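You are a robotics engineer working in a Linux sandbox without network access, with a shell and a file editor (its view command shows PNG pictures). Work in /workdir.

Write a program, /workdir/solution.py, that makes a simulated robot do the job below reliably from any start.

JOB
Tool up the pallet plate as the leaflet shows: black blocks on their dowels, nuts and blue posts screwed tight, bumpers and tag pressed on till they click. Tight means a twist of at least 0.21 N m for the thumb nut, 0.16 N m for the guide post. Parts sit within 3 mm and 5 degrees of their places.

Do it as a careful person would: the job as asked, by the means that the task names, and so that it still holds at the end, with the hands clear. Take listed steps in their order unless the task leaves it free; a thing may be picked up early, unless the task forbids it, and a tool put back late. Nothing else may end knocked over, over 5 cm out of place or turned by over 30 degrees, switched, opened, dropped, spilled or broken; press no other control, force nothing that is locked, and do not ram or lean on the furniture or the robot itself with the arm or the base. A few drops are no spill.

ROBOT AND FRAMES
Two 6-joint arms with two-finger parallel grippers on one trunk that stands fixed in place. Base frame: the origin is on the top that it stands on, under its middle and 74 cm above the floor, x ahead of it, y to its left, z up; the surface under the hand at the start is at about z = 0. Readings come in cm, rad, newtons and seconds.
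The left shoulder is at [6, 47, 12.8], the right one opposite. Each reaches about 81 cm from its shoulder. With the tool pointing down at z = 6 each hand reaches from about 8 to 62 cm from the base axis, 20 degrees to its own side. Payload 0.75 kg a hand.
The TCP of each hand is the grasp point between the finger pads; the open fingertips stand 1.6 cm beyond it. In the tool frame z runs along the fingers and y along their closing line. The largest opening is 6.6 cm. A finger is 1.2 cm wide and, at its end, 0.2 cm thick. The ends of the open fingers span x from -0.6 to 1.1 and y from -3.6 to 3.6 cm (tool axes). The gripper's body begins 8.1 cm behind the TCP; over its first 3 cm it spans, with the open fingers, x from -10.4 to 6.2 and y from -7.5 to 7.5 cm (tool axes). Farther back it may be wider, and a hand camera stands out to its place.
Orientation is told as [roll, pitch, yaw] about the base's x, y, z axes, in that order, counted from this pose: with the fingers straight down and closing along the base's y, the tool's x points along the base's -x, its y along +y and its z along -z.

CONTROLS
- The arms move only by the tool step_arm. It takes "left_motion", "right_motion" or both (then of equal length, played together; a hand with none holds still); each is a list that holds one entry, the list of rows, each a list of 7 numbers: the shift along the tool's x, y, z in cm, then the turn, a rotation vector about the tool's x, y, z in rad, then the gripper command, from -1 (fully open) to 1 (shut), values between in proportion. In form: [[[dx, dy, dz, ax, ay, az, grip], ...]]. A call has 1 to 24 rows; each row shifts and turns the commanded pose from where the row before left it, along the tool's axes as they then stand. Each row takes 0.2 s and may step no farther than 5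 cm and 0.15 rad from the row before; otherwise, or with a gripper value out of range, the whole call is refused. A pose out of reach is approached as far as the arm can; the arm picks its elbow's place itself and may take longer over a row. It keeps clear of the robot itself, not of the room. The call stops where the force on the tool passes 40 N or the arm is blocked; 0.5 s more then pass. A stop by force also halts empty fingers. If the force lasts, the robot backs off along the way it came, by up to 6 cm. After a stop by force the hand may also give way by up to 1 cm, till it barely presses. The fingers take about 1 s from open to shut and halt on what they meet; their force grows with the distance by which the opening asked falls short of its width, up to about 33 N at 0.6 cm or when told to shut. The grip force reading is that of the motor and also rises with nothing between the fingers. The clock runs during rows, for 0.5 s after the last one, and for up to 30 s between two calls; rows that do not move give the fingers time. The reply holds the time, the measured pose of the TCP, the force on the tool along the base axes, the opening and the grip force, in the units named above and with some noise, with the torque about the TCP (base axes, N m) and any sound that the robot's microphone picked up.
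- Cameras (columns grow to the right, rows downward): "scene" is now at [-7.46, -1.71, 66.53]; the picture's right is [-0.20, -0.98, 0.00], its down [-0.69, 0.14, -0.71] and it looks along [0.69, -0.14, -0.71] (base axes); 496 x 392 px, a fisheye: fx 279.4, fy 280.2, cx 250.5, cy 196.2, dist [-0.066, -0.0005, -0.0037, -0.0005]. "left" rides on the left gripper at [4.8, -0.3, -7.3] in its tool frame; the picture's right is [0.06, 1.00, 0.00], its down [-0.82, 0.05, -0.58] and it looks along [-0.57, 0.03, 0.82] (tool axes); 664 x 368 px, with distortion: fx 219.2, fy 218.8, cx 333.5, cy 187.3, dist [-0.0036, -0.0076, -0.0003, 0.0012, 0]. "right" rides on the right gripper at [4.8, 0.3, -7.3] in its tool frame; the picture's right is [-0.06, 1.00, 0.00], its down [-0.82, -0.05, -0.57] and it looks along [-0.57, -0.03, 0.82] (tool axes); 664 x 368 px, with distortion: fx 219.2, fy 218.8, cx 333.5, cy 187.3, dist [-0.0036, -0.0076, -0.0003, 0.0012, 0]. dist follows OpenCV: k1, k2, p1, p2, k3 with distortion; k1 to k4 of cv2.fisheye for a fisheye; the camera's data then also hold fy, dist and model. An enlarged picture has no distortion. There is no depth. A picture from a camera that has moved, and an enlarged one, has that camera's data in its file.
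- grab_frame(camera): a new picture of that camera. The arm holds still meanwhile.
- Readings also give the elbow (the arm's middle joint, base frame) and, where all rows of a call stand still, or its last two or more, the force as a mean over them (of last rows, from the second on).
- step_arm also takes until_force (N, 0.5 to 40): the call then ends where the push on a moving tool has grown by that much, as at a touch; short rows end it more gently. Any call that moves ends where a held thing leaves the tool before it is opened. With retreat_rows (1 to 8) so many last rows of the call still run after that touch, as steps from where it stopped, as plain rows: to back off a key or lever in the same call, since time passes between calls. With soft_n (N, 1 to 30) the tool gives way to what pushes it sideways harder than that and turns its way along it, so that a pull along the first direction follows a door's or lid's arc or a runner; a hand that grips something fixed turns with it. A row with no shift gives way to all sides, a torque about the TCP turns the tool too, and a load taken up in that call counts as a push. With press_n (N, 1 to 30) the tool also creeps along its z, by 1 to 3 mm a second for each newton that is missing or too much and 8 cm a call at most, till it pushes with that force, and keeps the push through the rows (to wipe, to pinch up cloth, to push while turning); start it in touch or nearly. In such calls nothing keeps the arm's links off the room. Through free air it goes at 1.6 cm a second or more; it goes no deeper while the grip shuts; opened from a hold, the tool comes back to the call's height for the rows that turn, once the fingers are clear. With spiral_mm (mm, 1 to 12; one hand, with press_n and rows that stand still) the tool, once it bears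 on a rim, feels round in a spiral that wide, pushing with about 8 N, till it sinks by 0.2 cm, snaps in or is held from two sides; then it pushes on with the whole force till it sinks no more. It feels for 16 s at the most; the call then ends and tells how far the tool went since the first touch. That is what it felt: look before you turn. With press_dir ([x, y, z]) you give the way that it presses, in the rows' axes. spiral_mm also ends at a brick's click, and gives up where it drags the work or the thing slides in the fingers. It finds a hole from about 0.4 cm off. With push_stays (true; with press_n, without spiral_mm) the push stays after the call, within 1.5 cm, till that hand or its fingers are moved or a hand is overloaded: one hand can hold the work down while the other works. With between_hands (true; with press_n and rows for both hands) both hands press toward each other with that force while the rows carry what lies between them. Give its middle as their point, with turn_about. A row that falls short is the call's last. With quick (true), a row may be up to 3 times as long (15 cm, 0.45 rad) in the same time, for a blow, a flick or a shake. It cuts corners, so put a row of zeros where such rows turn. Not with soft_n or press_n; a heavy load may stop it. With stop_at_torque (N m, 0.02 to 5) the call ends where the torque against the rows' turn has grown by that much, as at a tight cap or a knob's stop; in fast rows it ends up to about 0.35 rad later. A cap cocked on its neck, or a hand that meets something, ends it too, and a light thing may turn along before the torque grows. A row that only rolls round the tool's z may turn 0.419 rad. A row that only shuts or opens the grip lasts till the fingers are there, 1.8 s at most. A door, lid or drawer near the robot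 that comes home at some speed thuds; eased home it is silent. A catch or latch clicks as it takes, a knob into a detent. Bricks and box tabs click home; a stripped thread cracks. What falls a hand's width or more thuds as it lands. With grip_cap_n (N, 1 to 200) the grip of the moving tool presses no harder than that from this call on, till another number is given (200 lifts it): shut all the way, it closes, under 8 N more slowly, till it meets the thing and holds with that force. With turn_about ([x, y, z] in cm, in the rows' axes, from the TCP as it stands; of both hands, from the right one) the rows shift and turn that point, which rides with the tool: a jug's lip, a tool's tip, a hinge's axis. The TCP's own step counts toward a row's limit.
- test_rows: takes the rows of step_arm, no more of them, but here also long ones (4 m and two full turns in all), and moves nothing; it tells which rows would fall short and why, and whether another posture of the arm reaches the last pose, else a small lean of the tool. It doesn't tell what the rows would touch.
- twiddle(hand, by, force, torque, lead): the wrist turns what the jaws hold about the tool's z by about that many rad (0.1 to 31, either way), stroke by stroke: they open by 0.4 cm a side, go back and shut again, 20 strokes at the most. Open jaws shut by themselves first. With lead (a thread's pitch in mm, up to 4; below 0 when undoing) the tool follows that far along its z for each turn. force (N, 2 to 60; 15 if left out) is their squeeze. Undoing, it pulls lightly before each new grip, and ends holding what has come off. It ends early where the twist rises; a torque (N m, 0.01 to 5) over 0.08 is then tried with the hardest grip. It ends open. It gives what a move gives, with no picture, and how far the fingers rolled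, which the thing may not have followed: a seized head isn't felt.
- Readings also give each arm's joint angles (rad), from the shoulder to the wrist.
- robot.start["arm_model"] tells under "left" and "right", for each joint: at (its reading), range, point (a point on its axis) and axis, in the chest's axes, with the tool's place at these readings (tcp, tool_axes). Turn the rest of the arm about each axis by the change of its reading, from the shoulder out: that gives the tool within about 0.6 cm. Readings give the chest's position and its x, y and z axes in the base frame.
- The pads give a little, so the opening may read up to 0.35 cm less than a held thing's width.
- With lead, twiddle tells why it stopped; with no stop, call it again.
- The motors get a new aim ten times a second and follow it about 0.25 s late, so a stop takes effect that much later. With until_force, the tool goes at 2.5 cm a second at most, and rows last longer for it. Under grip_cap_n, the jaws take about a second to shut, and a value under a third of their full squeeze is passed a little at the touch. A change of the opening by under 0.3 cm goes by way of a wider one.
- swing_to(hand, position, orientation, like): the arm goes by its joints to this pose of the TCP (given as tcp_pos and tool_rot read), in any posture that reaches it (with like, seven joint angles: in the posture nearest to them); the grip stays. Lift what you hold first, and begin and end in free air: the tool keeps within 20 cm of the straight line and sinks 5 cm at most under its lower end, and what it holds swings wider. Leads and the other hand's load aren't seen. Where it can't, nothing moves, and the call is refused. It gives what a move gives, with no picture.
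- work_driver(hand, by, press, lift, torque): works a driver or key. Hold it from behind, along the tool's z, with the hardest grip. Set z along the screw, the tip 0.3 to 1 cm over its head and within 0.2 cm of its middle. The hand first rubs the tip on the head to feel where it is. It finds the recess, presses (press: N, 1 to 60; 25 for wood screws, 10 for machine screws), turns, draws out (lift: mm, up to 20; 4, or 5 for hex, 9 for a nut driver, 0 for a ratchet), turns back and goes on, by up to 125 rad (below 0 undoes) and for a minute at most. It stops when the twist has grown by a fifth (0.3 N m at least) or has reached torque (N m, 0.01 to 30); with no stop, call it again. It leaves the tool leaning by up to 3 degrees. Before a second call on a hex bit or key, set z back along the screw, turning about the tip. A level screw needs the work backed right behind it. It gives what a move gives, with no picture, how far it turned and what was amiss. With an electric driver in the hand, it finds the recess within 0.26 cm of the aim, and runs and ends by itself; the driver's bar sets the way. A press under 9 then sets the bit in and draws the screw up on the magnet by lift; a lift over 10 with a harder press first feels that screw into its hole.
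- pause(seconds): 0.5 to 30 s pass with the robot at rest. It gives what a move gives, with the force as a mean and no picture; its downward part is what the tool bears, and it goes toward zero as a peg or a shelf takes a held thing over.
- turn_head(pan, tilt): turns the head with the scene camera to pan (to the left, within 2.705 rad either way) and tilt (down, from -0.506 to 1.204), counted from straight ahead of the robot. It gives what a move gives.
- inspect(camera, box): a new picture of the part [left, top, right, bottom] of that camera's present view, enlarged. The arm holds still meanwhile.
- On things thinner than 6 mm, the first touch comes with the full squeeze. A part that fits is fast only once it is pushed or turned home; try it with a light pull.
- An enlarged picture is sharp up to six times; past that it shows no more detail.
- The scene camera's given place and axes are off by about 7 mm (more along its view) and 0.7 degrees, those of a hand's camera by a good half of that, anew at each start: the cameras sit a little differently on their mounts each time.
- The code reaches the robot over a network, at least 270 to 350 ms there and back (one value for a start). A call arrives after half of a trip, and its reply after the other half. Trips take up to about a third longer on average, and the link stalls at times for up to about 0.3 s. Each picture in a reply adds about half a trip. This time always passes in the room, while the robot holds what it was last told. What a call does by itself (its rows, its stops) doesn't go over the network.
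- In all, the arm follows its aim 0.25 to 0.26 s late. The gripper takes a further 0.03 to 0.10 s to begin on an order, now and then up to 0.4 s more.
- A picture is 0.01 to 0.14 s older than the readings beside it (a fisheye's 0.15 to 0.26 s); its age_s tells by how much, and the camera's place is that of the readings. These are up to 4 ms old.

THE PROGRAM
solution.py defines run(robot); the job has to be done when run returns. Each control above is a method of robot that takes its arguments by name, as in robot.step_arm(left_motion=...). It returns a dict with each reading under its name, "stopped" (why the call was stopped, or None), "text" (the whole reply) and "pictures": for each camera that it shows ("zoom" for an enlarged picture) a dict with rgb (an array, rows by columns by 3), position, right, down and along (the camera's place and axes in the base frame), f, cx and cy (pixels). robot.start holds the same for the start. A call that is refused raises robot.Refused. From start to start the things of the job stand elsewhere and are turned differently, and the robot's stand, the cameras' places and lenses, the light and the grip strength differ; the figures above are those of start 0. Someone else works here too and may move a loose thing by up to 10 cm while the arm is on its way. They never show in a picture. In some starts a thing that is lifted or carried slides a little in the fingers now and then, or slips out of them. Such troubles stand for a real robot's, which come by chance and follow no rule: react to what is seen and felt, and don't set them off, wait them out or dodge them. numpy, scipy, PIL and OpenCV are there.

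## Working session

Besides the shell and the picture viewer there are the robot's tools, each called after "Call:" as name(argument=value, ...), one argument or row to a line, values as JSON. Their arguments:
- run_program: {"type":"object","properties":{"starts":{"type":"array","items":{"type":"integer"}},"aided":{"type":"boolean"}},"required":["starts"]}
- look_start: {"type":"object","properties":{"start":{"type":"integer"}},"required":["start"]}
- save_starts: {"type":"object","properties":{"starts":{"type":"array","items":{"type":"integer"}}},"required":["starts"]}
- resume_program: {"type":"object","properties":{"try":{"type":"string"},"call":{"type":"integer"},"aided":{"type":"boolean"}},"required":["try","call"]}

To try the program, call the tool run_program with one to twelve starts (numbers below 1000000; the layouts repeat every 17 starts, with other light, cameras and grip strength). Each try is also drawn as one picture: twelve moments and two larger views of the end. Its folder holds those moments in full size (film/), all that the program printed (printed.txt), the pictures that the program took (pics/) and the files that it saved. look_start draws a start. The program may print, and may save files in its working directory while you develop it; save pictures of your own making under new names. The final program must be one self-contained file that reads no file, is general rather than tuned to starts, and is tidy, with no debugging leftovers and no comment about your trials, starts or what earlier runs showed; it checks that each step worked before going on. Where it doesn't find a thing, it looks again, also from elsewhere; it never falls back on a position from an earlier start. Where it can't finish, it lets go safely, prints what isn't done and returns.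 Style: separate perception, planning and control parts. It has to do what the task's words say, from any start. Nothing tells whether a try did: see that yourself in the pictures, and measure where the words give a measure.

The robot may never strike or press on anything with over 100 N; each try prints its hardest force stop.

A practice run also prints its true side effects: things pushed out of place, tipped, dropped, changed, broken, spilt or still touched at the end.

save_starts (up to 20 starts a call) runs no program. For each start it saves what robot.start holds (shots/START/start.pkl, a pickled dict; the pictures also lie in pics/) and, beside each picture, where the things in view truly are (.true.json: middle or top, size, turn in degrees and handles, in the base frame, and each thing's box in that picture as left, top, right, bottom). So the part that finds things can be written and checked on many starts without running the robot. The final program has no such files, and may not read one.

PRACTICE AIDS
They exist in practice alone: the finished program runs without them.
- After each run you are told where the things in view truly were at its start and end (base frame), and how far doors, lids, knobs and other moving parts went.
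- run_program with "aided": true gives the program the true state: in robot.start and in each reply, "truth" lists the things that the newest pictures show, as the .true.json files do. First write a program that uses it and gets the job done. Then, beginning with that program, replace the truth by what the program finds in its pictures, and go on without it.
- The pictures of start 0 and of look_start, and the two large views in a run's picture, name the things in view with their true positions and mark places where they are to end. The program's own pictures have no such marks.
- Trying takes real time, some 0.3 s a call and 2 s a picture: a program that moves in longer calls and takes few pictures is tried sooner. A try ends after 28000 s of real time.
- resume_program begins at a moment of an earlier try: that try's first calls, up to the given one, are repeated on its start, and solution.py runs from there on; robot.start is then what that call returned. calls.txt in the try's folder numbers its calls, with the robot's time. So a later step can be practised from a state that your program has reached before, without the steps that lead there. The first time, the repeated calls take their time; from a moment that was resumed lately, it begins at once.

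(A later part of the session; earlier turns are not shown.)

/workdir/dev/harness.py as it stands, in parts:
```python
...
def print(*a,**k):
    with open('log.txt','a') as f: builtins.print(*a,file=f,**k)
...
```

View /workdir/view/a.png

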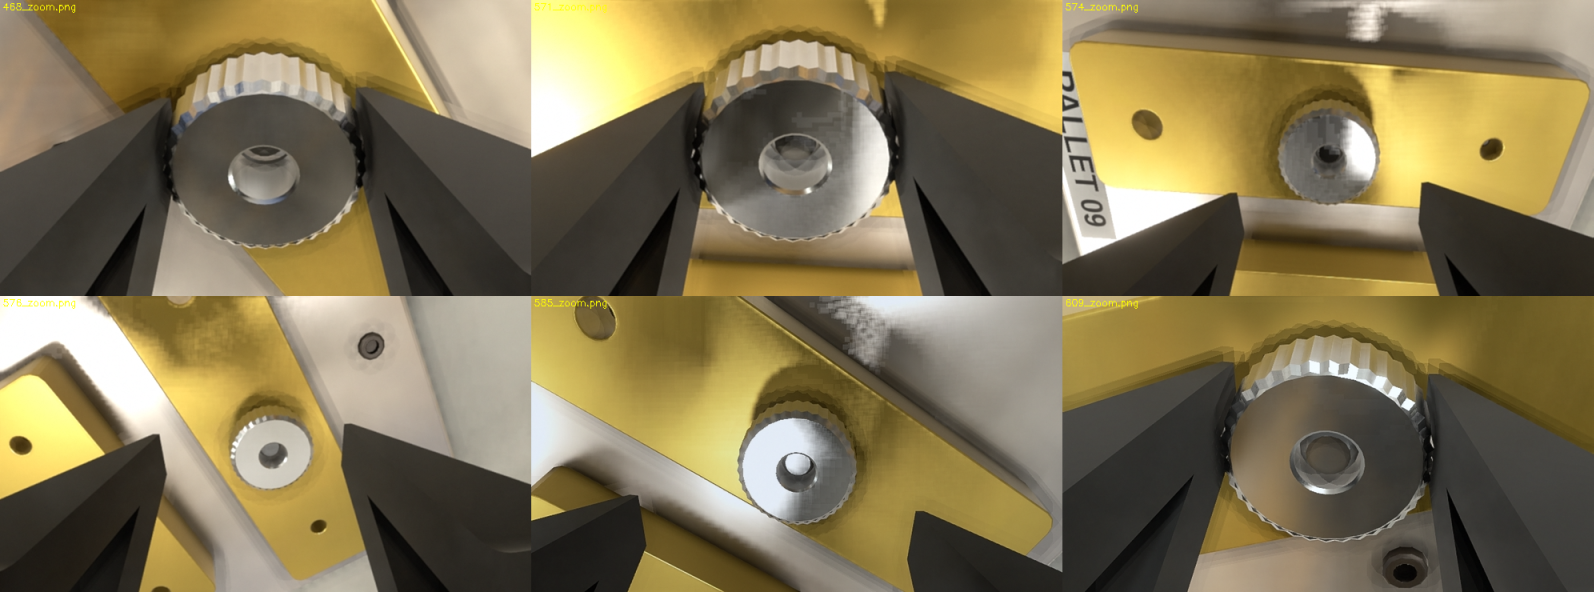

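```bash
cd /workdir && awk '$1>=415 && $1<=560 {printf "%s:%.1f%s ",$1,$2-p,substr($4,1,2)} {p=$2}' runs/033_start110/calls.txt; echo; python3 - <<'EOF'
import re,glob,numpy as np
for kind in ('nut','post'):
    z=[]
    for f in sorted(glob.glob('runs/02[3-9]*/log.txt')+glob.glob('runs/030*/log.txt')):
        for b in open(f).read().split('\n== ')[1:]:
            if b.startswith(kind):
                z+= [float(m.split()[2]) for m in re.findall(r'tight at \[(.*?)\]',b)]
    print(kind,np.sort(z))
EOF
```

```text
415:1.0st 416:1.2st 417:1.0st 418:1.1st 419:1.1st 420:1.1st 421:0.5in 422:5.9st 423:2.4st 424:4.9st 425:3.8st 426:3.6st 427:1.8st 428:1.9st 429:1.8st 430:1.9st 431:1.8st 432:1.9st 433:1.8st 434:1.8st 435:1.9st 436:1.9st 437:1.8st 438:1.9st 439:1.8st 440:1.9st 441:1.8st 442:1.8st 443:1.9st 444:1.8st 445:1.9st 446:1.8st 447:1.8st 448:1.9st 449:1.9st 450:1.8st 451:1.8st 452:1.9st 453:1.9st 454:1.9st 455:1.8st 456:1.9st 457:1.8st 458:1.9st 459:1.8st 460:1.8st 461:1.9st 462:1.8st 463:1.9st 464:1.8st 465:1.9st 466:1.8st 467:1.9st 468:1.8st 469:1.9st 470:1.9st 471:4.4st 472:1.9st 473:1.9st 474:1.8st 475:1.8st 476:1.8st 477:1.9st 478:1.9st 479:1.8st 480:1.9st 481:1.9st 482:1.8st 483:1.8st 484:2.0st 485:1.8st 486:1.9st 487:1.9st 488:1.8st 489:1.9st 490:1.8st 491:1.8st 492:1.9st 493:1.9st 494:1.8st 495:1.9st 496:1.8st 497:1.8st 498:1.9st 499:1.8st 500:1.8st 501:1.8st 502:1.9st 503:1.9st 504:1.8st 505:1.9st 506:1.8st 507:1.9st 508:1.8st 509:1.8st 510:1.8st 511:1.9st 512:1.8st 513:1.8st 514:1.9st 515:1.9st 516:1.9st 517:1.9st 518:1.8st 519:0.4in 520:1.9st 521:1.8st 522:0.4in 523:3.2st 524:0.4in 525:3.3st 526:6.2st 527:4.6st 528:0.5in 529:0.5in 530:0.9te 531:2.0st 532:0.3in 533:1.9st 534:1.0sw 535:1.7st 536:1.1st 537:1.1st 538:1.0st 539:1.5st 540:0.4in 541:5.5st 542:5.1st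 543:6.1st 544:5.0st 545:5.8st 546:5.1st 547:6.0st 548:5.2st 549:1.4st 550:2.6st 551:1.9st 552:1.9st 553:1.8st 554:1.9st 555:0.4in 556:1.8st 557:1.8st 558:5.4st 559:0.4in 560:0.5in 
nut [0.1 0.2 0.2 0.2 0.3 0.5 0.5 0.6 0.6 0.6 0.6 0.7 0.7 0.7 0.7 0.7 0.8 0.8
 0.8 0.8 0.9 0.9 1.  1.  1.  1.  1.  1.  1.1 1.1 1.2 1.3 1.3 1.4]
post [-1.7 -0.4 -0.3 -0.2  0.1  0.1  0.2  0.2  0.3  0.3  0.3  0.3  0.5  0.5
  0.5  0.6  0.6  0.6  0.6  0.6  0.6  0.6  0.7  0.7  0.8  0.8  0.9  0.9
  1.   1.1  1.1  1.2]
```

```bash
cd /workdir && ls dev/src && wc -l dev/src/*.py && diff -r dev/src dev/src_033 | head -150; cmp solution.py dev/final_033.py && echo same
```

```text
00_head.py
10_geometry.py
20_shapes.py
25_world.py
30_edges.py
40_find.py
42_survey.py
50_kin.py
52_calib.py
55_plan.py
70_arm.py
75_calibrate.py
80_hand.py
90_job.py
    30 dev/src/00_head.py
   312 dev/src/10_geometry.py
   122 dev/src/20_shapes.py
   252 dev/src/25_world.py
   236 dev/src/30_edges.py
   162 dev/src/40_find.py
   158 dev/src/42_survey.py
    58 dev/src/50_kin.py
    62 dev/src/52_calib.py
   387 dev/src/55_plan.py
   248 dev/src/70_arm.py
    47 dev/src/75_calibrate.py
   412 dev/src/80_hand.py
   297 dev/src/90_job.py
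  2783 total
diff -r dev/src/20_shapes.py dev/src_033/20_shapes.py
83c83
<     "trunk": Shape([Solid([(5.4, 0), (5.4, 5)]), box(7.8, 7.8, 9, 1), box(7, 6.4, 12, 0.3, at=(0.4, 0))]
---
>     "trunk": Shape([Solid([(5.4, 0), (5.4, 5)]), box(7.8, 7.8, 12, 1)]
diff -r dev/src/25_world.py dev/src_033/25_world.py
131,135d130
<         self.place_robot(shoulders)
< 
<     def place_robot(self, shoulders, middle=(0, 0)):
<         """Notes where the robot's trunk and the feet of its arms stand."""
<         self.fixtures = [thing for thing in self.fixtures if thing.kind not in ("trunk", "arm foot")]
137c132
<         self.fixtures.append(Thing("trunk", upright(*middle[:2])))
---
>         self.fixtures.append(Thing("trunk", np.eye(4)))
diff -r dev/src/55_plan.py dev/src_033/55_plan.py
245,247c245,246
<     def grips(self, pose, awkward=False, farthest=1.0):
<         """The grips from above. An awkward one may lean, span the part's length, or be off its
<         middle by up to `farthest` steps of at most a quarter of that length."""
---
>     def grips(self, pose, awkward=False):
>         """The grips from above. An awkward one may lean, be off the middle or span the part's length."""
252c251
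<             shares = sorted({0, -1, 1, -farthest, farthest}, key=abs) if handling.period else [0]
---
>             shares = [0, -1, 1] if handling.period else [0]
255c254
<             grips.append((0.6 * rank + 1.2 * abs(lean) + 0.4 * share ** 2, grip_of(handling, hold, yaw, lean, along)))
---
>             grips.append((0.6 * rank + 1.2 * abs(lean) + 0.4 * abs(share), grip_of(handling, hold, yaw, lean, along)))
275c274
<         return options if options and options[0][0] > self.AMPLE else self.grips(pose, awkward=True, farthest=1.55)
---
>         return options if options and options[0][0] > self.AMPLE else self.grips(pose, awkward=True)
diff -r dev/src/90_job.py dev/src_033/90_job.py
54,57c54
<         calibrations = [hand.arm.calibration for hand in self.hands]
<         refit(*calibrations)
<         world.place_robot([apply(each.foot, each.chain.shoulder) for each in calibrations],
<                           np.mean([each.foot[:3, 3] for each in calibrations], axis=0))
---
>         refit(*(hand.arm.calibration for hand in self.hands))
176,180c173,175
<             if max(relay.worth, onward.worth) < -1.6 and self.clear_way(parts[0]):
<                 continue
<             if relay.part is None and onward.part is None:
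<                 raise Setback("no hand can take it")
<             if relay.worth > onward.worth + 1 + 0.3 * moves:
---
>             if max(relay.worth, onward.worth) < -1.6:
>                 self.clear_way(parts[0])
>             elif relay.worth > onward.worth + 1 + 0.3 * moves:
192c187
<         """Moves the loose neighbour that hinders most. Returns whether there was one to move."""
---
>         """Moves the loose neighbour that hinders most."""
201,203c196,198
<                     self.set_aside(self.pick_up(plan), self.world.next_seat(other.kind))
<                     return True
<         return False
---
>                     return self.set_aside(self.pick_up(plan), self.world.next_seat(other.kind))
>         part.failed_grips.clear()
>         raise Setback("no hand can take it")
same
```

```bash
cd /workdir && cat dev/src/80_hand.py
```

```text
# ======================================================================================
# Control: a hand that fetches parts and fits them
# ======================================================================================

def around(part, margin):
    """Points that span a part and so many cm of its surroundings."""
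    hull = apply(part.pose, part.shape.hull)
    return np.vstack([hull + (x, y, 0) for x in (-margin, margin) for y in (-margin, margin)])


class Hand:
    """An arm at work in the world. `grasp` is the pose of the held part in the tool's frame."""

    WIDE = [60, 0, 604, 300]
    ROLL_END = 2.85

    def __init__(self, arm, world):
        self.arm, self.world = arm, world
        self.part = self.grasp = self.width = None
        self.slipped = False
        self.home = tool_at(32, arm.side * 49, 28, 0)

    def planner(self, part=None):
        return Planner(self.arm.calibration, self.world, part or self.part)

    @property
    def held(self):
        """The pose of the part in the hand."""
        return self.arm.tool @ self.grasp

    def holding_at(self, pose):
        """The tool's pose that gives the held part this one."""
        return pose @ inverse(self.grasp)

    def offset(self, seat):
        """Where the held part's foot is, counted from its seat."""
        return self.held[:3, 3] - seat[:3, 3]

    # Moving about

    def travel(self, goal, opening=None):
        """Goes to a pose by a way that keeps the hand and its load clear of everything."""
        arm, planner = self.arm, self.planner()
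        posture = planner.posture(goal, slack=0.07)
        if posture is None:
            raise Setback("a pose is out of reach")
        load = self.part and (self.part.shape, self.grasp)
        way = planner.way(arm.goal, posture, max(arm.opening, opening or 0), load)
        if opening is not None:
            arm.grip = grip_for(opening)
        arm.trim[:] = 0
        arm.go(*way, pace=3.0)

    def rise(self, height, pace=1.5):
        planner, start = self.planner(), self.arm.wanted
        poses = [planner.lifted(start, step) for step in np.linspace(0, height, int(height) + 2)[1:]]
        if self.arm.goal[4] > Chain.STRAIGHTEST:
            poses = [pose for pose in map(planner.within_reach, poses) if pose is not None]
        self.arm.go(*poses, pace=pace)

    def park(self):
        if np.linalg.norm(self.arm.tool[:3, 3] - self.home[:3, 3]) > 5:
            self.travel(self.home, OPEN)

    # Fetching

    def look_round(self, place, yaw, height):
        """Notes the parts that the hand's camera sees about a place."""
        self.travel(self.planner().lookout(place, yaw, height), OPEN)
        view = self.arm.look(self.WIDE)
        keep('round', view)  # dbg
        refresh(view, self.world)
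        return view

    def measure(self, part, radius):
        """Finds a part close to where it is believed to be, or strikes it off."""
        view = self.arm.look(points=around(part, radius))
        fit = find_standing(view, part, self.world.others(part), radius)
        show('measure ' + part.kind, view, fit, part.shape, part.pose)  # dbg
        if fit.score < SURE:
            self.world.lose(part)
            raise Setback("it is not where it was seen")
        part.pose = levelled(fit.pose)

    def close_up(self, part, place, yaw):
        """A picture of a part and its surroundings, from over a place."""
        self.travel(self.planner().lookout(place, yaw, max(13, SHAPES[part.kind].height + 4)), OPEN)
        self.arm.settle()
        return self.arm.look(points=around(part, 2.5))

    def examine(self, part):
        """Finds out how a part stands that may have fallen, by looks from above and from both its ends."""
        world, others = self.world, self.world.others(part)
        view = self.close_up(part, part.place, self.planner().bearing(part.place))
        guesses = guess_stances(view, world, part)
        if not guesses:
            raise Setback("it is not where it seemed to be")
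        weights = weigh_stances(view, guesses, others)
        likely = replace(guesses[weights[:, 0].argmax()])
        show('examine ' + part.kind, view, fit_standing(view, likely, likely.pose, others, 3), likely.shape, likely.pose)  # dbg
        for end in (likely.pose, likely.pose @ HALF_TURN):
            view = self.close_up(likely, apply(end, (-likely.shape.radius - 2, 0, 0)), yaw_of(end))
            weights += weigh_stances(view, guesses, others)
            g = guesses[weights[:, 0].argmax()]; show('examine ' + part.kind, view, fit_standing(view, g, g.pose, others, 3), g.shape, g.pose)  # dbg
        best = weights[:, 0].argmax()
        print('   examined', part.kind, [(g.stance, round(yaw_of(g.pose), 1), round(w[0]), round(w[1] / 3, 2)) for g, w in sorted(zip(guesses, weights), key=lambda o: -o[1][0])[:12]], guesses[best].place.round(1), round(tilt_of(guesses[best].pose), 2))  # dbg
        if weights[best, 1] / 3 < 0.25:
            raise Setback("it is not where it seemed to be")
        part.stance, part.pose, part.doubtful = guesses[best].stance, guesses[best].pose, False

    def locate(self, part, grip):
        """Looks at a part and its neighbours from above."""
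        self.look_round(part.place, yaw_of(part.pose @ grip @ TOOL_DOWN), max(14, part.shape.height + 5))
        self.measure(part, 3.0)

    def can_take(self, part, grip):
        """Asks the robot whether the fingers would get down there, with a little to spare."""
        planner = self.planner(part)
        outward = np.append(planner.outward(part.place), 0)
        tool = shifted(part.pose @ grip, -0.3 * outward - (0, 0, 0.3))
        way_in, way_down = ([joints for pose in poses if (joints := planner.posture(pose)) is not None] for poses in (
            [shifted(planner.backed_off(tool, height), 4 * outward) for height in (12, 6)],
            [planner.backed_off(tool, height) for height in (5, 3.5, 2, 1, 0)]))
        if way_down and self.arm.could_pass(way_in, way_down, opening_for(part.shape, grip)):
            return True
        part.barred_grips.append(part.pose @ grip)
        return False

    def reach_for(self, part, grip):
        """Brings the open fingers down round a part."""
        arm, planner, planned, opening = self.arm, self.planner(), part.pose, opening_for(part.shape, grip)
        top = part.shape.height - grip[2, 3]
        hover = planner.within_reach(planner.backed_off(planned @ grip, max(top + 4.5, 3.5)))
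        if hover is None:
            raise Setback("it is out of reach")
        self.travel(hover, min(opening + 0.7, OPEN))
        self.measure(part, 1.5)
        change = twist_of(inverse(planned) @ part.pose)
        if np.linalg.norm(change[:2]) > 1.2 or abs(change[5]) > 0.2:
            raise Setback("it has moved")
        tool = part.pose @ grip
        part.failed_grips.append(tool)
        part.touched, arm.grip = True, grip_for(opening)
        arm.go(planner.backed_off(tool, max(top + 2.5, 2.5)), planner.lifted(tool, 2.05), pace=1.0)
        arm.poise(planner.lifted(tool, 0.75), planner.slant(tool))
        if arm.sink(tool, np.array([0, 0, 0.8]), 0, planner.slant(tool))[-1, 2] > 0.3:
            raise Setback("the fingers do not get down to it")

    def take(self, part, grip):
        """Grips a part, lifts it a little unless it is on its thread, and checks the hold."""
        arm = self.arm
        self.reach_for(part, grip)
        arm.set_opening(0)
        self.part, self.grasp, self.width = part, inverse(arm.tool) @ part.pose, breadth(part.shape, grip)
        self.grasp[1, 3], self.slipped = 0, False
        if abs(arm.opening - self.width + 0.1) > 0.4:
            part.doubtful = True
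            if arm.opening < 0.3:
                self.world.lose(part)
            self.release()
            raise Setback("the fingers have not closed on it")
        part.failed_grips.clear()
        if not self.world.is_on_thread(part):
            self.rise(2.5, pace=1.0)
        self.measure_hold()
        if self.slipped:
            self.let_go()
            raise Setback("it has slipped in the fingers")

    def turn_up(self):
        """Takes the held part to be in its next stance toward upright, in which it is then set down."""
        part = self.part
        part.stance, frame = part.righted(inverse(self.grasp))
        self.grasp = self.grasp @ frame
        part.pose, part.doubtful = self.held, True

    def has_lost_hold(self):
        self.arm.settle()
        return self.arm.opening < self.width - 0.5

    def forget(self):
        """Returns the part that is no longer held, with the pose that it last had."""
        part, self.part.pose, self.part = self.part, self.held, None
        return part

    def withdraw(self):
        """Goes straight up and clear of a part that has left the fingers, and takes it to be below them."""
        part = self.forget()
        level = self.world.level(part.place)
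        height = part.place[2] if 0 < part.place[2] - level < 1.5 else level
        part.pose = upright(*part.place[:2], height, yaw_of(part.pose))
        part.doubtful = True
        self.rise(max(part.place[2] + part.shape.height + 5 - self.arm.tool[2, 3], 1))

    def measure_hold(self):
        """Measures how the part sits in the fingers. It has slipped if it has sunk far or cannot be made out."""
        arm, part, believed = self.arm, self.part, self.held
        if arm.opening < self.width - 0.5:
            raise Setback("it has left the fingers")
        view = arm.look(points=apply(believed, part.shape.hull), least=170)
        fit = find_held(view, part.shape, believed, arm.tool)
        show('held ' + part.kind, view, fit, part.shape, believed)  # dbg
        if fit.score > SURE:
            self.grasp = inverse(arm.tool) @ fit.pose
        part.pose = self.held
        self.slipped |= fit.score <= SURE or part.place[2] < believed[2, 3] - 1.2
        print('     grasp', self.grasp[:3, 3], np.degrees(self.grasp[:2, 2]).round(1), arm.opening)  # dbg

    def check_hold(self):
        self.measure_hold()
        if self.slipped:
            raise Setback("it has slipped in the fingers")

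    def lift_off(self):
        """Takes the held part up again. One that has slipped is taken to hang as low as the fingers could hold it."""
        self.rise(2 + self.part.handling.entry)
        if self.slipped:
            above_pads = apply(self.held, self.part.shape.hull)[:, 2].max() - apply(self.arm.tool, PAD_MIDDLE)[2]
            self.grasp = inverse(self.arm.tool) @ raised(self.held, -above_pads)

    def release(self):
        arm, part = self.arm, self.forget()
        arm.add_rest(1)
        arm.set_opening(min(self.width + 1.2, OPEN))
        self.rise(max(part.shape.height - self.grasp[2, 3] + 4.5, 3.5))

    def put_down(self, pose):
        """Stands the held part on the bench or the plate."""
        arm, part = self.arm, self.part
        self.travel(self.holding_at(raised(pose, 2.3)))
        self.measure_hold()
        if self.slipped:
            return self.let_go()
        arm.poise(self.holding_at(raised(pose, 0.9)))
        arm.sink(self.holding_at(raised(pose, -0.7)), self.grasp[:3, 3], 1.0)
        if self.offset(pose)[2] > 0.35:
            arm.press(6)
        if self.offset(pose)[2] > 0.45 + 0.5 * tilt_of(arm.tool @ TOOL_DOWN):
            self.world.fixtures.append(Thing("snag", pose))
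            raise Setback("something is in the way where it was to be set down")
        arm.add_ease()
        self.release()
        part.pose = upright(*part.place[:2], pose[2, 3], yaw_of(part.pose))

    def let_go(self):
        """Lowers the held part onto whatever is below it, and opens the fingers."""
        try:
            self.arm.sink(raised(self.arm.tool, 0.8 - self.arm.tool[2, 3]), self.grasp[:3, 3], np.inf)
        finally:
            self.arm.add_ease()
            self.arm.set_opening(min(self.width + 1.2, OPEN))
            self.withdraw()

    # Mounting

    def mount(self, seat):
        """Fits and fastens the held part. It counts as mounted once it is heard, felt or seen to sit."""
        arm, part, fastening = self.arm, self.part, self.part.handling.fastening
        mounting = self.planner().mounting(inverse(self.grasp), seat)
        if mounting is None:
            raise Setback("it cannot be brought to its seat as it is held")
        seen = upright(*part.place[:2], seat[2, 3]) if self.world.is_on_thread(part) else self.insert(mounting[1])
        if fastening == "screw":
            print(f"The {part.kind} is tightened to {self.screw(seen):.2f} N m.")
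        if fastening == "click":
            arm.press(20)
        else:
            arm.add_ease()
        screwed_home = fastening == "screw" and abs(self.offset(seen)[2]) < 0.2
        self.release()
        if fastening == "click" and not arm.clicked:
            self.press_on(part, seen)
        clicked_home = fastening == "click" and arm.clicked
        if not (screwed_home or clicked_home):
            self.check_seated(part, seen)
        part.pose, part.mounted = mounting[1], True
        print(f"The {part.kind} {'has clicked home' if clicked_home else 'is in its place'}.")

    def sight(self, seat, number):
        """Looks at the seat from beside it, with the part out of the way. Returns it as seen from there."""
        arm, part = self.arm, self.part
        targets, pose = self.world.targets(part.shape, seat)
        stands = self.planner().stands(seat, self.grasp, arm.opening, apply(pose, targets.hull))
        self.travel(stands[2 * number % len(stands)])
        self.check_hold()
        arm.settle()
        close, wide = arm.look(points=apply(pose, targets.hull), least=150), arm.look([90, 0, 574, 270])
        seat = find_seat(wide, close, self.world, seat, targets, pose, (part.shape, self.held))
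        self.travel(self.holding_at(raised(seat, part.handling.entry + 2.2)))
        return seat

    def insert(self, seat):
        """Taps for the peg or the hole till the part slides down. Returns the seat as it was seen."""
        arm, handling = self.arm, self.part.handling
        search, turn = Search(), 0.0
        turns_to_try = itertools.cycle([0.018, -0.018, 0, 0.035, -0.035, 0])
        for tap in range(20):
            if tap % 4 == 0:
                seen = self.sight(seat, tap // 4)
            aim = shifted(seen, (*search.best(), 0)) @ upright(0, 0, 0, turn)
            arm.clicked = False
            arm.poise(self.holding_at(raised(aim, handling.entry + 0.9)))
            track = arm.sink(self.holding_at(raised(aim, -0.3)), self.grasp[:3, 3], handling.entry + 0.3)
            self.check_hold()
            if not arm.clicked and handling.engaged < self.offset(seen)[2] < handling.entry - 0.2:
                arm.press(15 if handling.fastening == "click" else 10)
                self.check_hold()
            height = self.offset(seen)[2]
            touch = search.best() + track[np.argmax(track[:, 2] < track[-1, 2] + 0.1), :2]
            print('   tap', tap, 'aim', (search.best() * 10).round(1), turn, 'touch', (touch * 10).round(1), 'at', (self.offset(seen) * 10).round(1))  # dbg
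            if height < handling.engaged or (arm.clicked and handling.fastening == "click"):
                return seen
            on_top = height > handling.entry - 0.25
            if on_top:
                search.missed(touch)
            if handling.period and (tap % 3 == 2 or not on_top):
                turn = next(turns_to_try)
            arm.add_ease()
            arm.go(raised(arm.wanted, handling.entry + 1.2 - height), pace=0.8)
        raise Setback("it does not go onto its seat")

    def press_on(self, part, seat):
        """Presses a part that sits on its peg with the shut fingers till it clicks."""
        arm, tips = self.arm, np.array([0.38, 0, 1.6])
        top = tool_at(*apply(seat, (0, 0, part.shape.height)), yaw_of(arm.wanted @ TOOL_DOWN)) @ pose_of(-tips)
        arm.set_opening(0)
        for force in (22, 30):
            arm.poise(raised(top, 1.2))
            arm.sink(raised(top, -0.3), tips, 0.9)
            arm.press(force)
            arm.go(raised(top, 3.5))
            if arm.clicked:
                break
        arm.set_opening(OPEN)

    def follow_thread(self, seat, turn):
        """Takes the held part to have gone down its thread by this turn, whether or not the hand has followed."""
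        part = self.part
        part.pose = upright(*seat[:2, 3], max(part.place[2] - THREAD_PITCH * turn / (2 * np.pi), seat[2, 3]))
        self.grasp = inverse(self.arm.tool) @ part.pose

    def regrip(self):
        """Takes a new, upright grip on a part that is on its thread, with the wrist turned all the way back."""
        arm, part = self.arm, self.part
        hold = min(part.handling.holds, key=lambda hold: abs(hold - self.grasp[2, 3]))
        arm.add_opening(self.width + 0.8)
        arm.trim[:5] -= 0.5 * (arm.joints - arm.goal)[:5]
        arm.add_path([part.pose @ grip_of(part.handling, hold, yaw_of(arm.wanted @ TOOL_DOWN))], lead_on=False)
        arm.add_roll(-self.ROLL_END - arm.roll)
        arm.add_opening(0)
        arm.run()
        self.grasp = inverse(arm.tool) @ part.pose
        if arm.opening < self.width - 0.5:
            raise Setback("it has left the fingers")

    def screw(self, seat):
        """Runs a part down its thread stroke by stroke, and tightens it. Returns the twist that it has taken."""
        arm, axis, roll = self.arm, pose_of(self.held[:3, 3]), self.arm.roll
        angles = np.arange(0.13, self.ROLL_END - roll, 0.13)
        arm.add_path([axis @ upright(0, 0, 0, -angle) @ inverse(axis) @ arm.wanted for angle in angles], lead_on=False)
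        arm.run(stop_at_torque=0.2)
        self.follow_thread(seat, arm.roll - roll)
        idle = [np.clip(abs(arm.twist), 0.1, 0.2)]
        print('   first stroke', (self.offset(seat) * 10).round(1), arm.twist, arm.reply[arm.hand + '_contact_force'])  # dbg
        for _ in range(14):
            self.regrip()
            arm.add_roll(self.ROLL_END - arm.roll, 0.41 if self.offset(seat)[2] > 0.15 else 0.2)
            arm.run(stop_at_torque=0.15)
            print('   stroke', round(arm.roll, 2), (self.offset(seat) * 10).round(1), self.grasp[:3, 3], arm.twist, arm.reply[arm.hand + '_contact_force'], arm.reply['t'])  # dbg
            self.follow_thread(seat, arm.roll + self.ROLL_END)
            if not arm.reply["stopped"] and arm.twist < np.median(idle) + 0.12:
                idle.append(arm.twist)
            elif (twist := self.tighten(seat, np.median(idle))) > 1.05 * self.part.handling.tight:
                self.measure_hold()
                print('   tight at', (self.offset(seat) * 10).round(1))  # dbg
                return twist
        raise Setback("it does not get tight")

    def tighten(self, seat, idle):
        """Turns on slowly till the twist is well over the one asked, or the fingers slip.
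        Returns the most twist beyond `idle`, the reading while the part turns freely."""
        arm, tight = self.arm, self.part.handling.tight
        most = 0
        for _ in range(3):
            self.regrip()
            twists = [0]
            while arm.roll < self.ROLL_END - 0.15 and most < 1.4 * tight:
                arm.add_roll(0.12, 0.045)
                arm.add_rest(2)
                arm.run()
                arm.expect_free_air()
                twists.append(arm.twist - idle)
                most = max(most, twists[-1])
                if max(twists) > 0.1 and len(twists) - np.argmax(twists) > 4:
                    break
            self.follow_thread(seat, arm.roll + self.ROLL_END)
            print('   tighten', np.round(twists, 2), 'idle', idle, (self.offset(seat) * 10).round(1), arm.opening)  # dbg
            if most >= 1.4 * tight or max(twists) < 0.1:
                break
        return most

    def check_seated(self, part, seat):
        """Looks whether a part stands level on its seat, if need be from a second side."""
        arm = self.arm
        for _ in range(2):
            view = arm.look(points=apply(seat, part.shape.hull), least=250)
            if is_seated(view, part.shape, seat, self.world.others(part), view.focal / 40):
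                return
            self.travel(self.planner().lookout(seat[:3, 3], yaw_of(arm.wanted @ TOOL_DOWN) + 1, arm.wanted[2, 3] + 2))
        raise Setback("it is not seen in its place")
```

```bash
cd /workdir && cat dev/src/90_job.py; cat dev/tight.py; cat runs/033_start110/printed.txt
```

```text
# ======================================================================================
# The job
# ======================================================================================

@dataclass
class Plan:
    """A grip of a hand on a part, and the planner's method that has found it."""
    worth: float
    grip: np.ndarray = None
    hand: Hand = None
    part: Thing = None
    method: callable = None


class Job:
    """Shares the steps out between the two hands, and mends what goes wrong."""

    TRIES = 10
    TILES = [(42, 42), (42, 14), (42, -14), (42, -42), (14, -33), (14, 0), (14, 33)]

    def __init__(self, robot):
        self.robot = robot  # dbg
        self.world, self.head = World(), Head(robot)
        self.hands = [Hand(Arm(robot, name), self.world) for name in ("left", "right")]
        self.vain_searches = 0
        self.unseen = []

    def use(self, hand):
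        """Gets the other hand out of the way."""
        for other in self.hands:
            if other is not hand:
                other.park()
        return hand

    def hand_near(self, place):
        return self.use(min(self.hands, key=lambda hand: np.linalg.norm(hand.arm.chain.shoulder - place)))

    # Finding things

    def prepare(self):
        """Finds the plate, the leaflet and the parts, and calibrates both arms."""
        world = self.world
        for hand in self.hands:
            hand.arm.swing(hand.arm.joints_for(hand.home))
        world.furnish(self.locate_plate(), [hand.arm.chain.shoulder for hand in self.hands])
        self.locate_leaflet()
        for place in self.TILES:
            self.scan(place, 56)
        for hand in self.hands:
            calibrate(hand.arm, world.plate)
            hand.arm.swing(hand.arm.joints_for(hand.home))
        calibrations = [hand.arm.calibration for hand in self.hands]
        refit(*calibrations)
        world.place_robot([apply(each.foot, each.chain.shoulder) for each in calibrations],
                          np.mean([each.foot[:3, 3] for each in calibrations], axis=0))
        for hand in self.hands: print(hand.arm.calibration.values)  # dbg
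        self.seek()

    def locate_plate(self):
        for x, y in ((28, 0), (30, 8), (30, -8), (22, 0), (36, 0)):
            view, guess = self.head.look((x, y, 0), 68), upright(x, y, PLATE_TOP)
            fit = find_plate(view, guess, np.array([4, 4, 1.5, 0.01, 0.01, 0.15]), guess, 75)
            print('plate', fit and (round(fit.score, 2), fit.count, twist_of(fit.pose)))  # dbg
            if fit and fit.score > 0.4:
                return upright(*view.on_level(view.project(fit.pose[:3, 3]), PLATE_TOP), yaw_of(fit.pose))
        raise Setback("the plate is not to be seen")

    def locate_leaflet(self):
        plate = self.world.plate
        fits = (find_leaflet(self.head.look(apply(plate, (24, y, 8)), 76), plate) for y in (0, 10, -10))
        fit = next((fit for fit in fits if fit.score > 0.4), None)
        if fit is None:
            raise Setback("the leaflet is not to be seen")
        stand = fit.pose @ inverse(SHEET)
        self.world.fixtures += [Thing("leaflet", fit.pose),
                                Thing("leaflet stand", upright(*stand[:2, 3], 0, yaw_of(stand)))]

    def scan(self, place, span):
        view = self.head.look((*place[:2], 0), span)
        keep('tile', view)  # dbg
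        self.world.note(find_parts(view, self.world))

    def seek(self):
        """Looks for the parts that are missing, beginning where one was lost: with the head, with the
        hands where the head cannot see, with the head more closely, and with the hands everywhere."""
        world, eye = self.world, self.head.lens.eye
        print('   seek', world.missing(), [(p.kind, p.place.round()) for p in world.parts if world.shortfall(p.kind) < 0], self.robot.t)  # dbg
        last_seen = world.last_seen()[:1]
        origin = (last_seen or [world.fixture("post holder").place])[0]
        spots, tiles = (world.spots(step, origin) for step in (3, 16))
        spots = spots[~hidden(eye, spots + (0, 0, 2.5), placed(world.fixtures), -0.1)]
        self.seek_by_head(last_seen, 40)
        self.seek_by_hand(spots[np.linalg.norm(spots - origin, axis=1) < 12 * len(last_seen)])
        self.seek_by_head(self.TILES * len(last_seen), 56)
        self.seek_by_hand(spots[hidden(eye, spots + (0, 0, 1), placed(world.parts), 0.5)], 4)
        self.seek_by_head(tiles, 32)
        self.seek_by_hand(spots)
        if world.missing():
            self.vain_searches += 1
            world.widen_search()
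        print('   sought', world.missing(), self.robot.t)  # dbg

    def seek_by_head(self, places, span):
        for place in places:
            if self.world.missing():
                self.use(None)
                self.scan(place, span)

    def seek_by_hand(self, spots, most_looks=99):
        world = self.world
        for _ in range(most_looks):
            if not len(spots) or not world.missing():
                break
            spot, spots = spots[0], spots[1:]
            try:
                hand = self.hand_near(spot)
                view = hand.look_round(spot, hand.planner().bearing(spot), 18)
            except Setback:
                spots = spots[np.linalg.norm(spots - spot, axis=1) > 5]
                continue
            shown = view.sees(view.project(spots), 30) & ~hidden(view.eye, spots + (0, 0, 1), placed(world.parts), 1)
            spots = spots[~shown | (np.linalg.norm(spots - spot, axis=1) > 14)]

    # Bringing a part to hand

    def choose(self, parts, method):
        """The best hand, part and grip by one of the planner's methods."""
        plans = [Plan(*options[0], hand, part, method) for hand in self.hands for part in parts
                 if (options := method(hand.planner(part), part.pose))]
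        return max(plans, key=lambda plan: plan.worth, default=Plan(-np.inf))

    def pick_up(self, plan):
        """Looks at the part from close by, plans the grip anew and takes it."""
        hand, part = self.use(plan.hand), plan.part
        hand.locate(part, plan.grip)
        for worth, grip in plan.method(hand.planner(part), part.pose):
            if worth > min(plan.worth, Planner.AMPLE) - 0.8 and hand.can_take(part, grip):
                print('   plan', hand.arm.hand, part.kind, part.place.round(1), round(plan.worth, 2), round(worth, 2), twist_of(grip @ TOOL_DOWN).round(2), 'barred', len(part.barred_grips))  # dbg
                hand.take(part, grip)
                return hand
        raise Setback("it is harder to get at than it seemed")

    def examine_all(self):
        """Settles how each part stands that may have fallen, or strikes it off."""
        for part in [part for part in self.world.parts if part.doubtful]:
            with suppress(Setback):
                self.hand_near(part.place).examine(part)
            if part.doubtful:
                self.world.lose(part)

    def find(self, kind):
        """The loose parts of a kind to go for: one that has fallen or stands on the plate, or else all."""
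        world = self.world
        self.examine_all()
        for _ in range(6):
            if world.shortfall(kind) > 0 and self.vain_searches < 3:
                self.seek()
                self.examine_all()
        parts = world.loose(kind)
        if not parts:
            raise DeadEnd(f"the {kind} is not to be found")
        return [part for part in parts if part.has_fallen or world.level(part.place) >= PLATE_TOP][:1] or parts

    def fetch(self, kind, seat):
        """Returns a hand that holds a part of this kind and can bring it to the seat. If need be, the
        part is first stood up or moved to a better spot, or a neighbour is taken out of the way."""
        for moves in range(8):
            parts = self.find(kind)
            if np.ptp(parts[0].shape.hull[:, :2], axis=0).min() > OPEN:
                raise DeadEnd(f"the {kind} lies so that the fingers cannot span it")
            onward = self.choose(parts, partial(Planner.onward_grips, seat=seat))
            relay = self.choose(parts, Planner.any_grips) if onward.worth < 0.3 else onward
            print('   fetch', kind, [(p.stance, p.place.round(1)) for p in parts], round(onward.worth, 2), round(relay.worth, 2))  # dbg
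            if max(relay.worth, onward.worth) < -1.6 and self.clear_way(parts[0]):
                continue
            if relay.part is None and onward.part is None:
                raise Setback("no hand can take it")
            if relay.worth > onward.worth + 1 + 0.3 * moves:
                print('   relay')  # dbg
                self.set_aside(self.pick_up(relay), seat)
            elif onward.part.stance == UPRIGHT:
                return self.pick_up(onward)
            else:
                hand = self.pick_up(onward)
                hand.turn_up()
                self.set_aside(hand, seat)
        raise Setback("no hand can bring it to its seat")

    def clear_way(self, part):
        """Moves the loose neighbour that hinders most. Returns whether there was one to move."""
        def hindrance(other):
            return min(other.shape.height, 10) + other.shape.radius + 5 - part.apart(other)

        print('   clear way')  # dbg
        for other in sorted(self.world.parts, key=hindrance, reverse=True):
            if other is not part and not other.mounted and hindrance(other) > 0:
                plan = self.choose([other], Planner.any_grips)
                if plan.worth > -1:
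                    self.set_aside(self.pick_up(plan), self.world.next_seat(other.kind))
                    return True
        return False

    def set_aside(self, hand, seat):
        """Has a hand stand its part on a free spot, if it can on one from which it is easily mounted."""
        planner, takers = hand.planner(), [taker.planner(hand.part) for taker in self.hands]
        takers = [taker for taker in takers if taker.posture(taker.facing(seat)) is not None]
        options, tried = [], []
        for spot in planner.free_spots((16, 0)):
            if (any(unlikeness(spot, other) < 1 for other in tried)
                    or planner.posture(planner.facing(raised(spot, 6))) is None):
                continue
            tried.append(spot)
            if seating := planner.seating(inverse(hand.grasp), spot, min(hand.part.handling.period, np.pi)):
                worths = [worth for taker in takers for worth, _ in taker.onward_grips(seating[1], seat)]
                options.append((min(seating[0], max(worths, default=-9)), seating[1]))
                if options[-1][0] > Planner.AMPLE or len(options) > 20:
                    break
        if not options:
            hand.let_go()
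            raise Setback("there is no free spot for it")
        hand.put_down(best_of(options)[1])

    # Getting through the steps

    def recover(self):
        """Leaves both hands empty."""
        for hand in self.hands:
            if hand.part and self.world.is_on_thread(hand.part):
                hand.release()
            elif hand.part and hand.has_lost_hold():
                hand.withdraw()
            elif hand.part:
                hand.lift_off()
                self.set_aside(hand, self.world.next_seat(hand.part.kind))

    def persist(self, task, tries):
        """Tries a task till it works out, whatever goes wrong in it."""
        for _ in range(tries):
            try:
                self.recover()
                task()
                return True
            except Exception as trouble:
                print(f"A setback: {trouble}.")
                if not isinstance(trouble, Setback): print(traceback.format_exc())  # dbg
                dump(self)  # dbg
                if isinstance(trouble, DeadEnd):
                    break
        return False

    def review(self):
        """Looks whether all parts still sit: with the head, and with a hand where the head cannot tell."""
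        world = self.world
        self.use(None)
        self.unseen = [part for part in world.parts if part.mounted]
        for y in (11, -11, 0):
            self.unseen = not_seen_in_place(self.head.look(apply(world.plate, (0, y, 3)), 30), world, self.unseen)
        for turn, part in itertools.product((0, 1, -1), self.unseen):
            if part in self.unseen:
                hand = self.hand_near(part.place)
                view = hand.look_round(part.place, hand.planner().bearing(part.place) + turn, 18)
                self.unseen = not_seen_in_place(view, world, self.unseen)

    def work(self):
        """Takes the leaflet's steps in their order, as far as they work out, and checks the result."""
        if not self.persist(self.prepare, 2):
            return
        for kind, place in STEPS:
            seat = self.world.plate @ place
            print('==', kind, seat[:3, 3], 't', self.robot.t)  # dbg
            dump(self)  # dbg
            if not self.persist(lambda: self.fetch(kind, seat).mount(seat), self.TRIES):
                return
        self.persist(self.review, 2)

    def finish(self):
        """Stands down whatever is still held, and takes the hands clear."""
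        for hand in self.hands:
            if hand.part and not self.persist(self.recover, 2):
                with suppress(Setback):
                    hand.let_go()
        if self.world.plate is not None:
            self.persist(lambda: self.use(None), 3)


def run(robot):
    job = Job(robot)
    job.work()
    job.finish()
    if undone := job.world.undone():
        print(f"Not done: {', '.join(kind for kind, _ in undone)}.")
    elif job.unseen:
        print(f"Mounted, but not seen in place at the end: {', '.join(part.kind for part in job.unseen)}.")
    else:
        print("The plate is tooled up, and all parts are seen in their places.")
import re, glob, numpy as np, sys
rows=[]
for f in sorted(sum((glob.glob(f'runs/{p}_start*/log.txt') for p in sys.argv[1:]),[])):
    for n,block in enumerate(open(f).read().split('\n== ')[1:]):
        kind=block.split()[0]
        t=[(np.array(m[0].split(),float),float(m[1])) for m in re.findall(r'tighten \[(.*?)\] idle (\S+)',block,re.S)]
        if t: rows.append((f.split('/')[1],kind,t))
for kind,lim in (('nut',0.294),('post',0.224)):
    R=[r for r in rows if r[1]==kind]
    print(kind,len(R),'most',np.percentile([max(t[0].max() for t in r[2]) for r in R],[0,2,10,50,90,100]).round(2),'idle',np.percentile([r[2][-1][1] for r in R],[0,10,50,90,100]).round(2))
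    for r in R:
        if max(t[0].max() for t in r[2])<lim+0.005:
            print(r[0],round(r[2][-1][1],2))
            for t in r[2][-3:]: print('    ',t[0][-12:])
The tag has clicked home.
The bumper has clicked home.
The bumper has clicked home.
The bumper has clicked home.
The bumper has clicked home.
The long bar is in its place.
The short bar is in its place.
The nut is tightened to 0.27 N m.
A setback: it is not seen in its place.
The nut is tightened to 0.40 N m.
The nut is in its place.
The nut is tightened to 0.34 N m.
The nut is in its place.
The pin is in its place.
The pin is in its place.
The low block is in its place.
The low block is in its place.
The tall block is in its place.
The post is tightened to 0.28 N m.
The post is in its place.
The post is tightened to 0.27 N m.
The post is in its place.
The plate is tooled up, and all parts are seen in their places.
```

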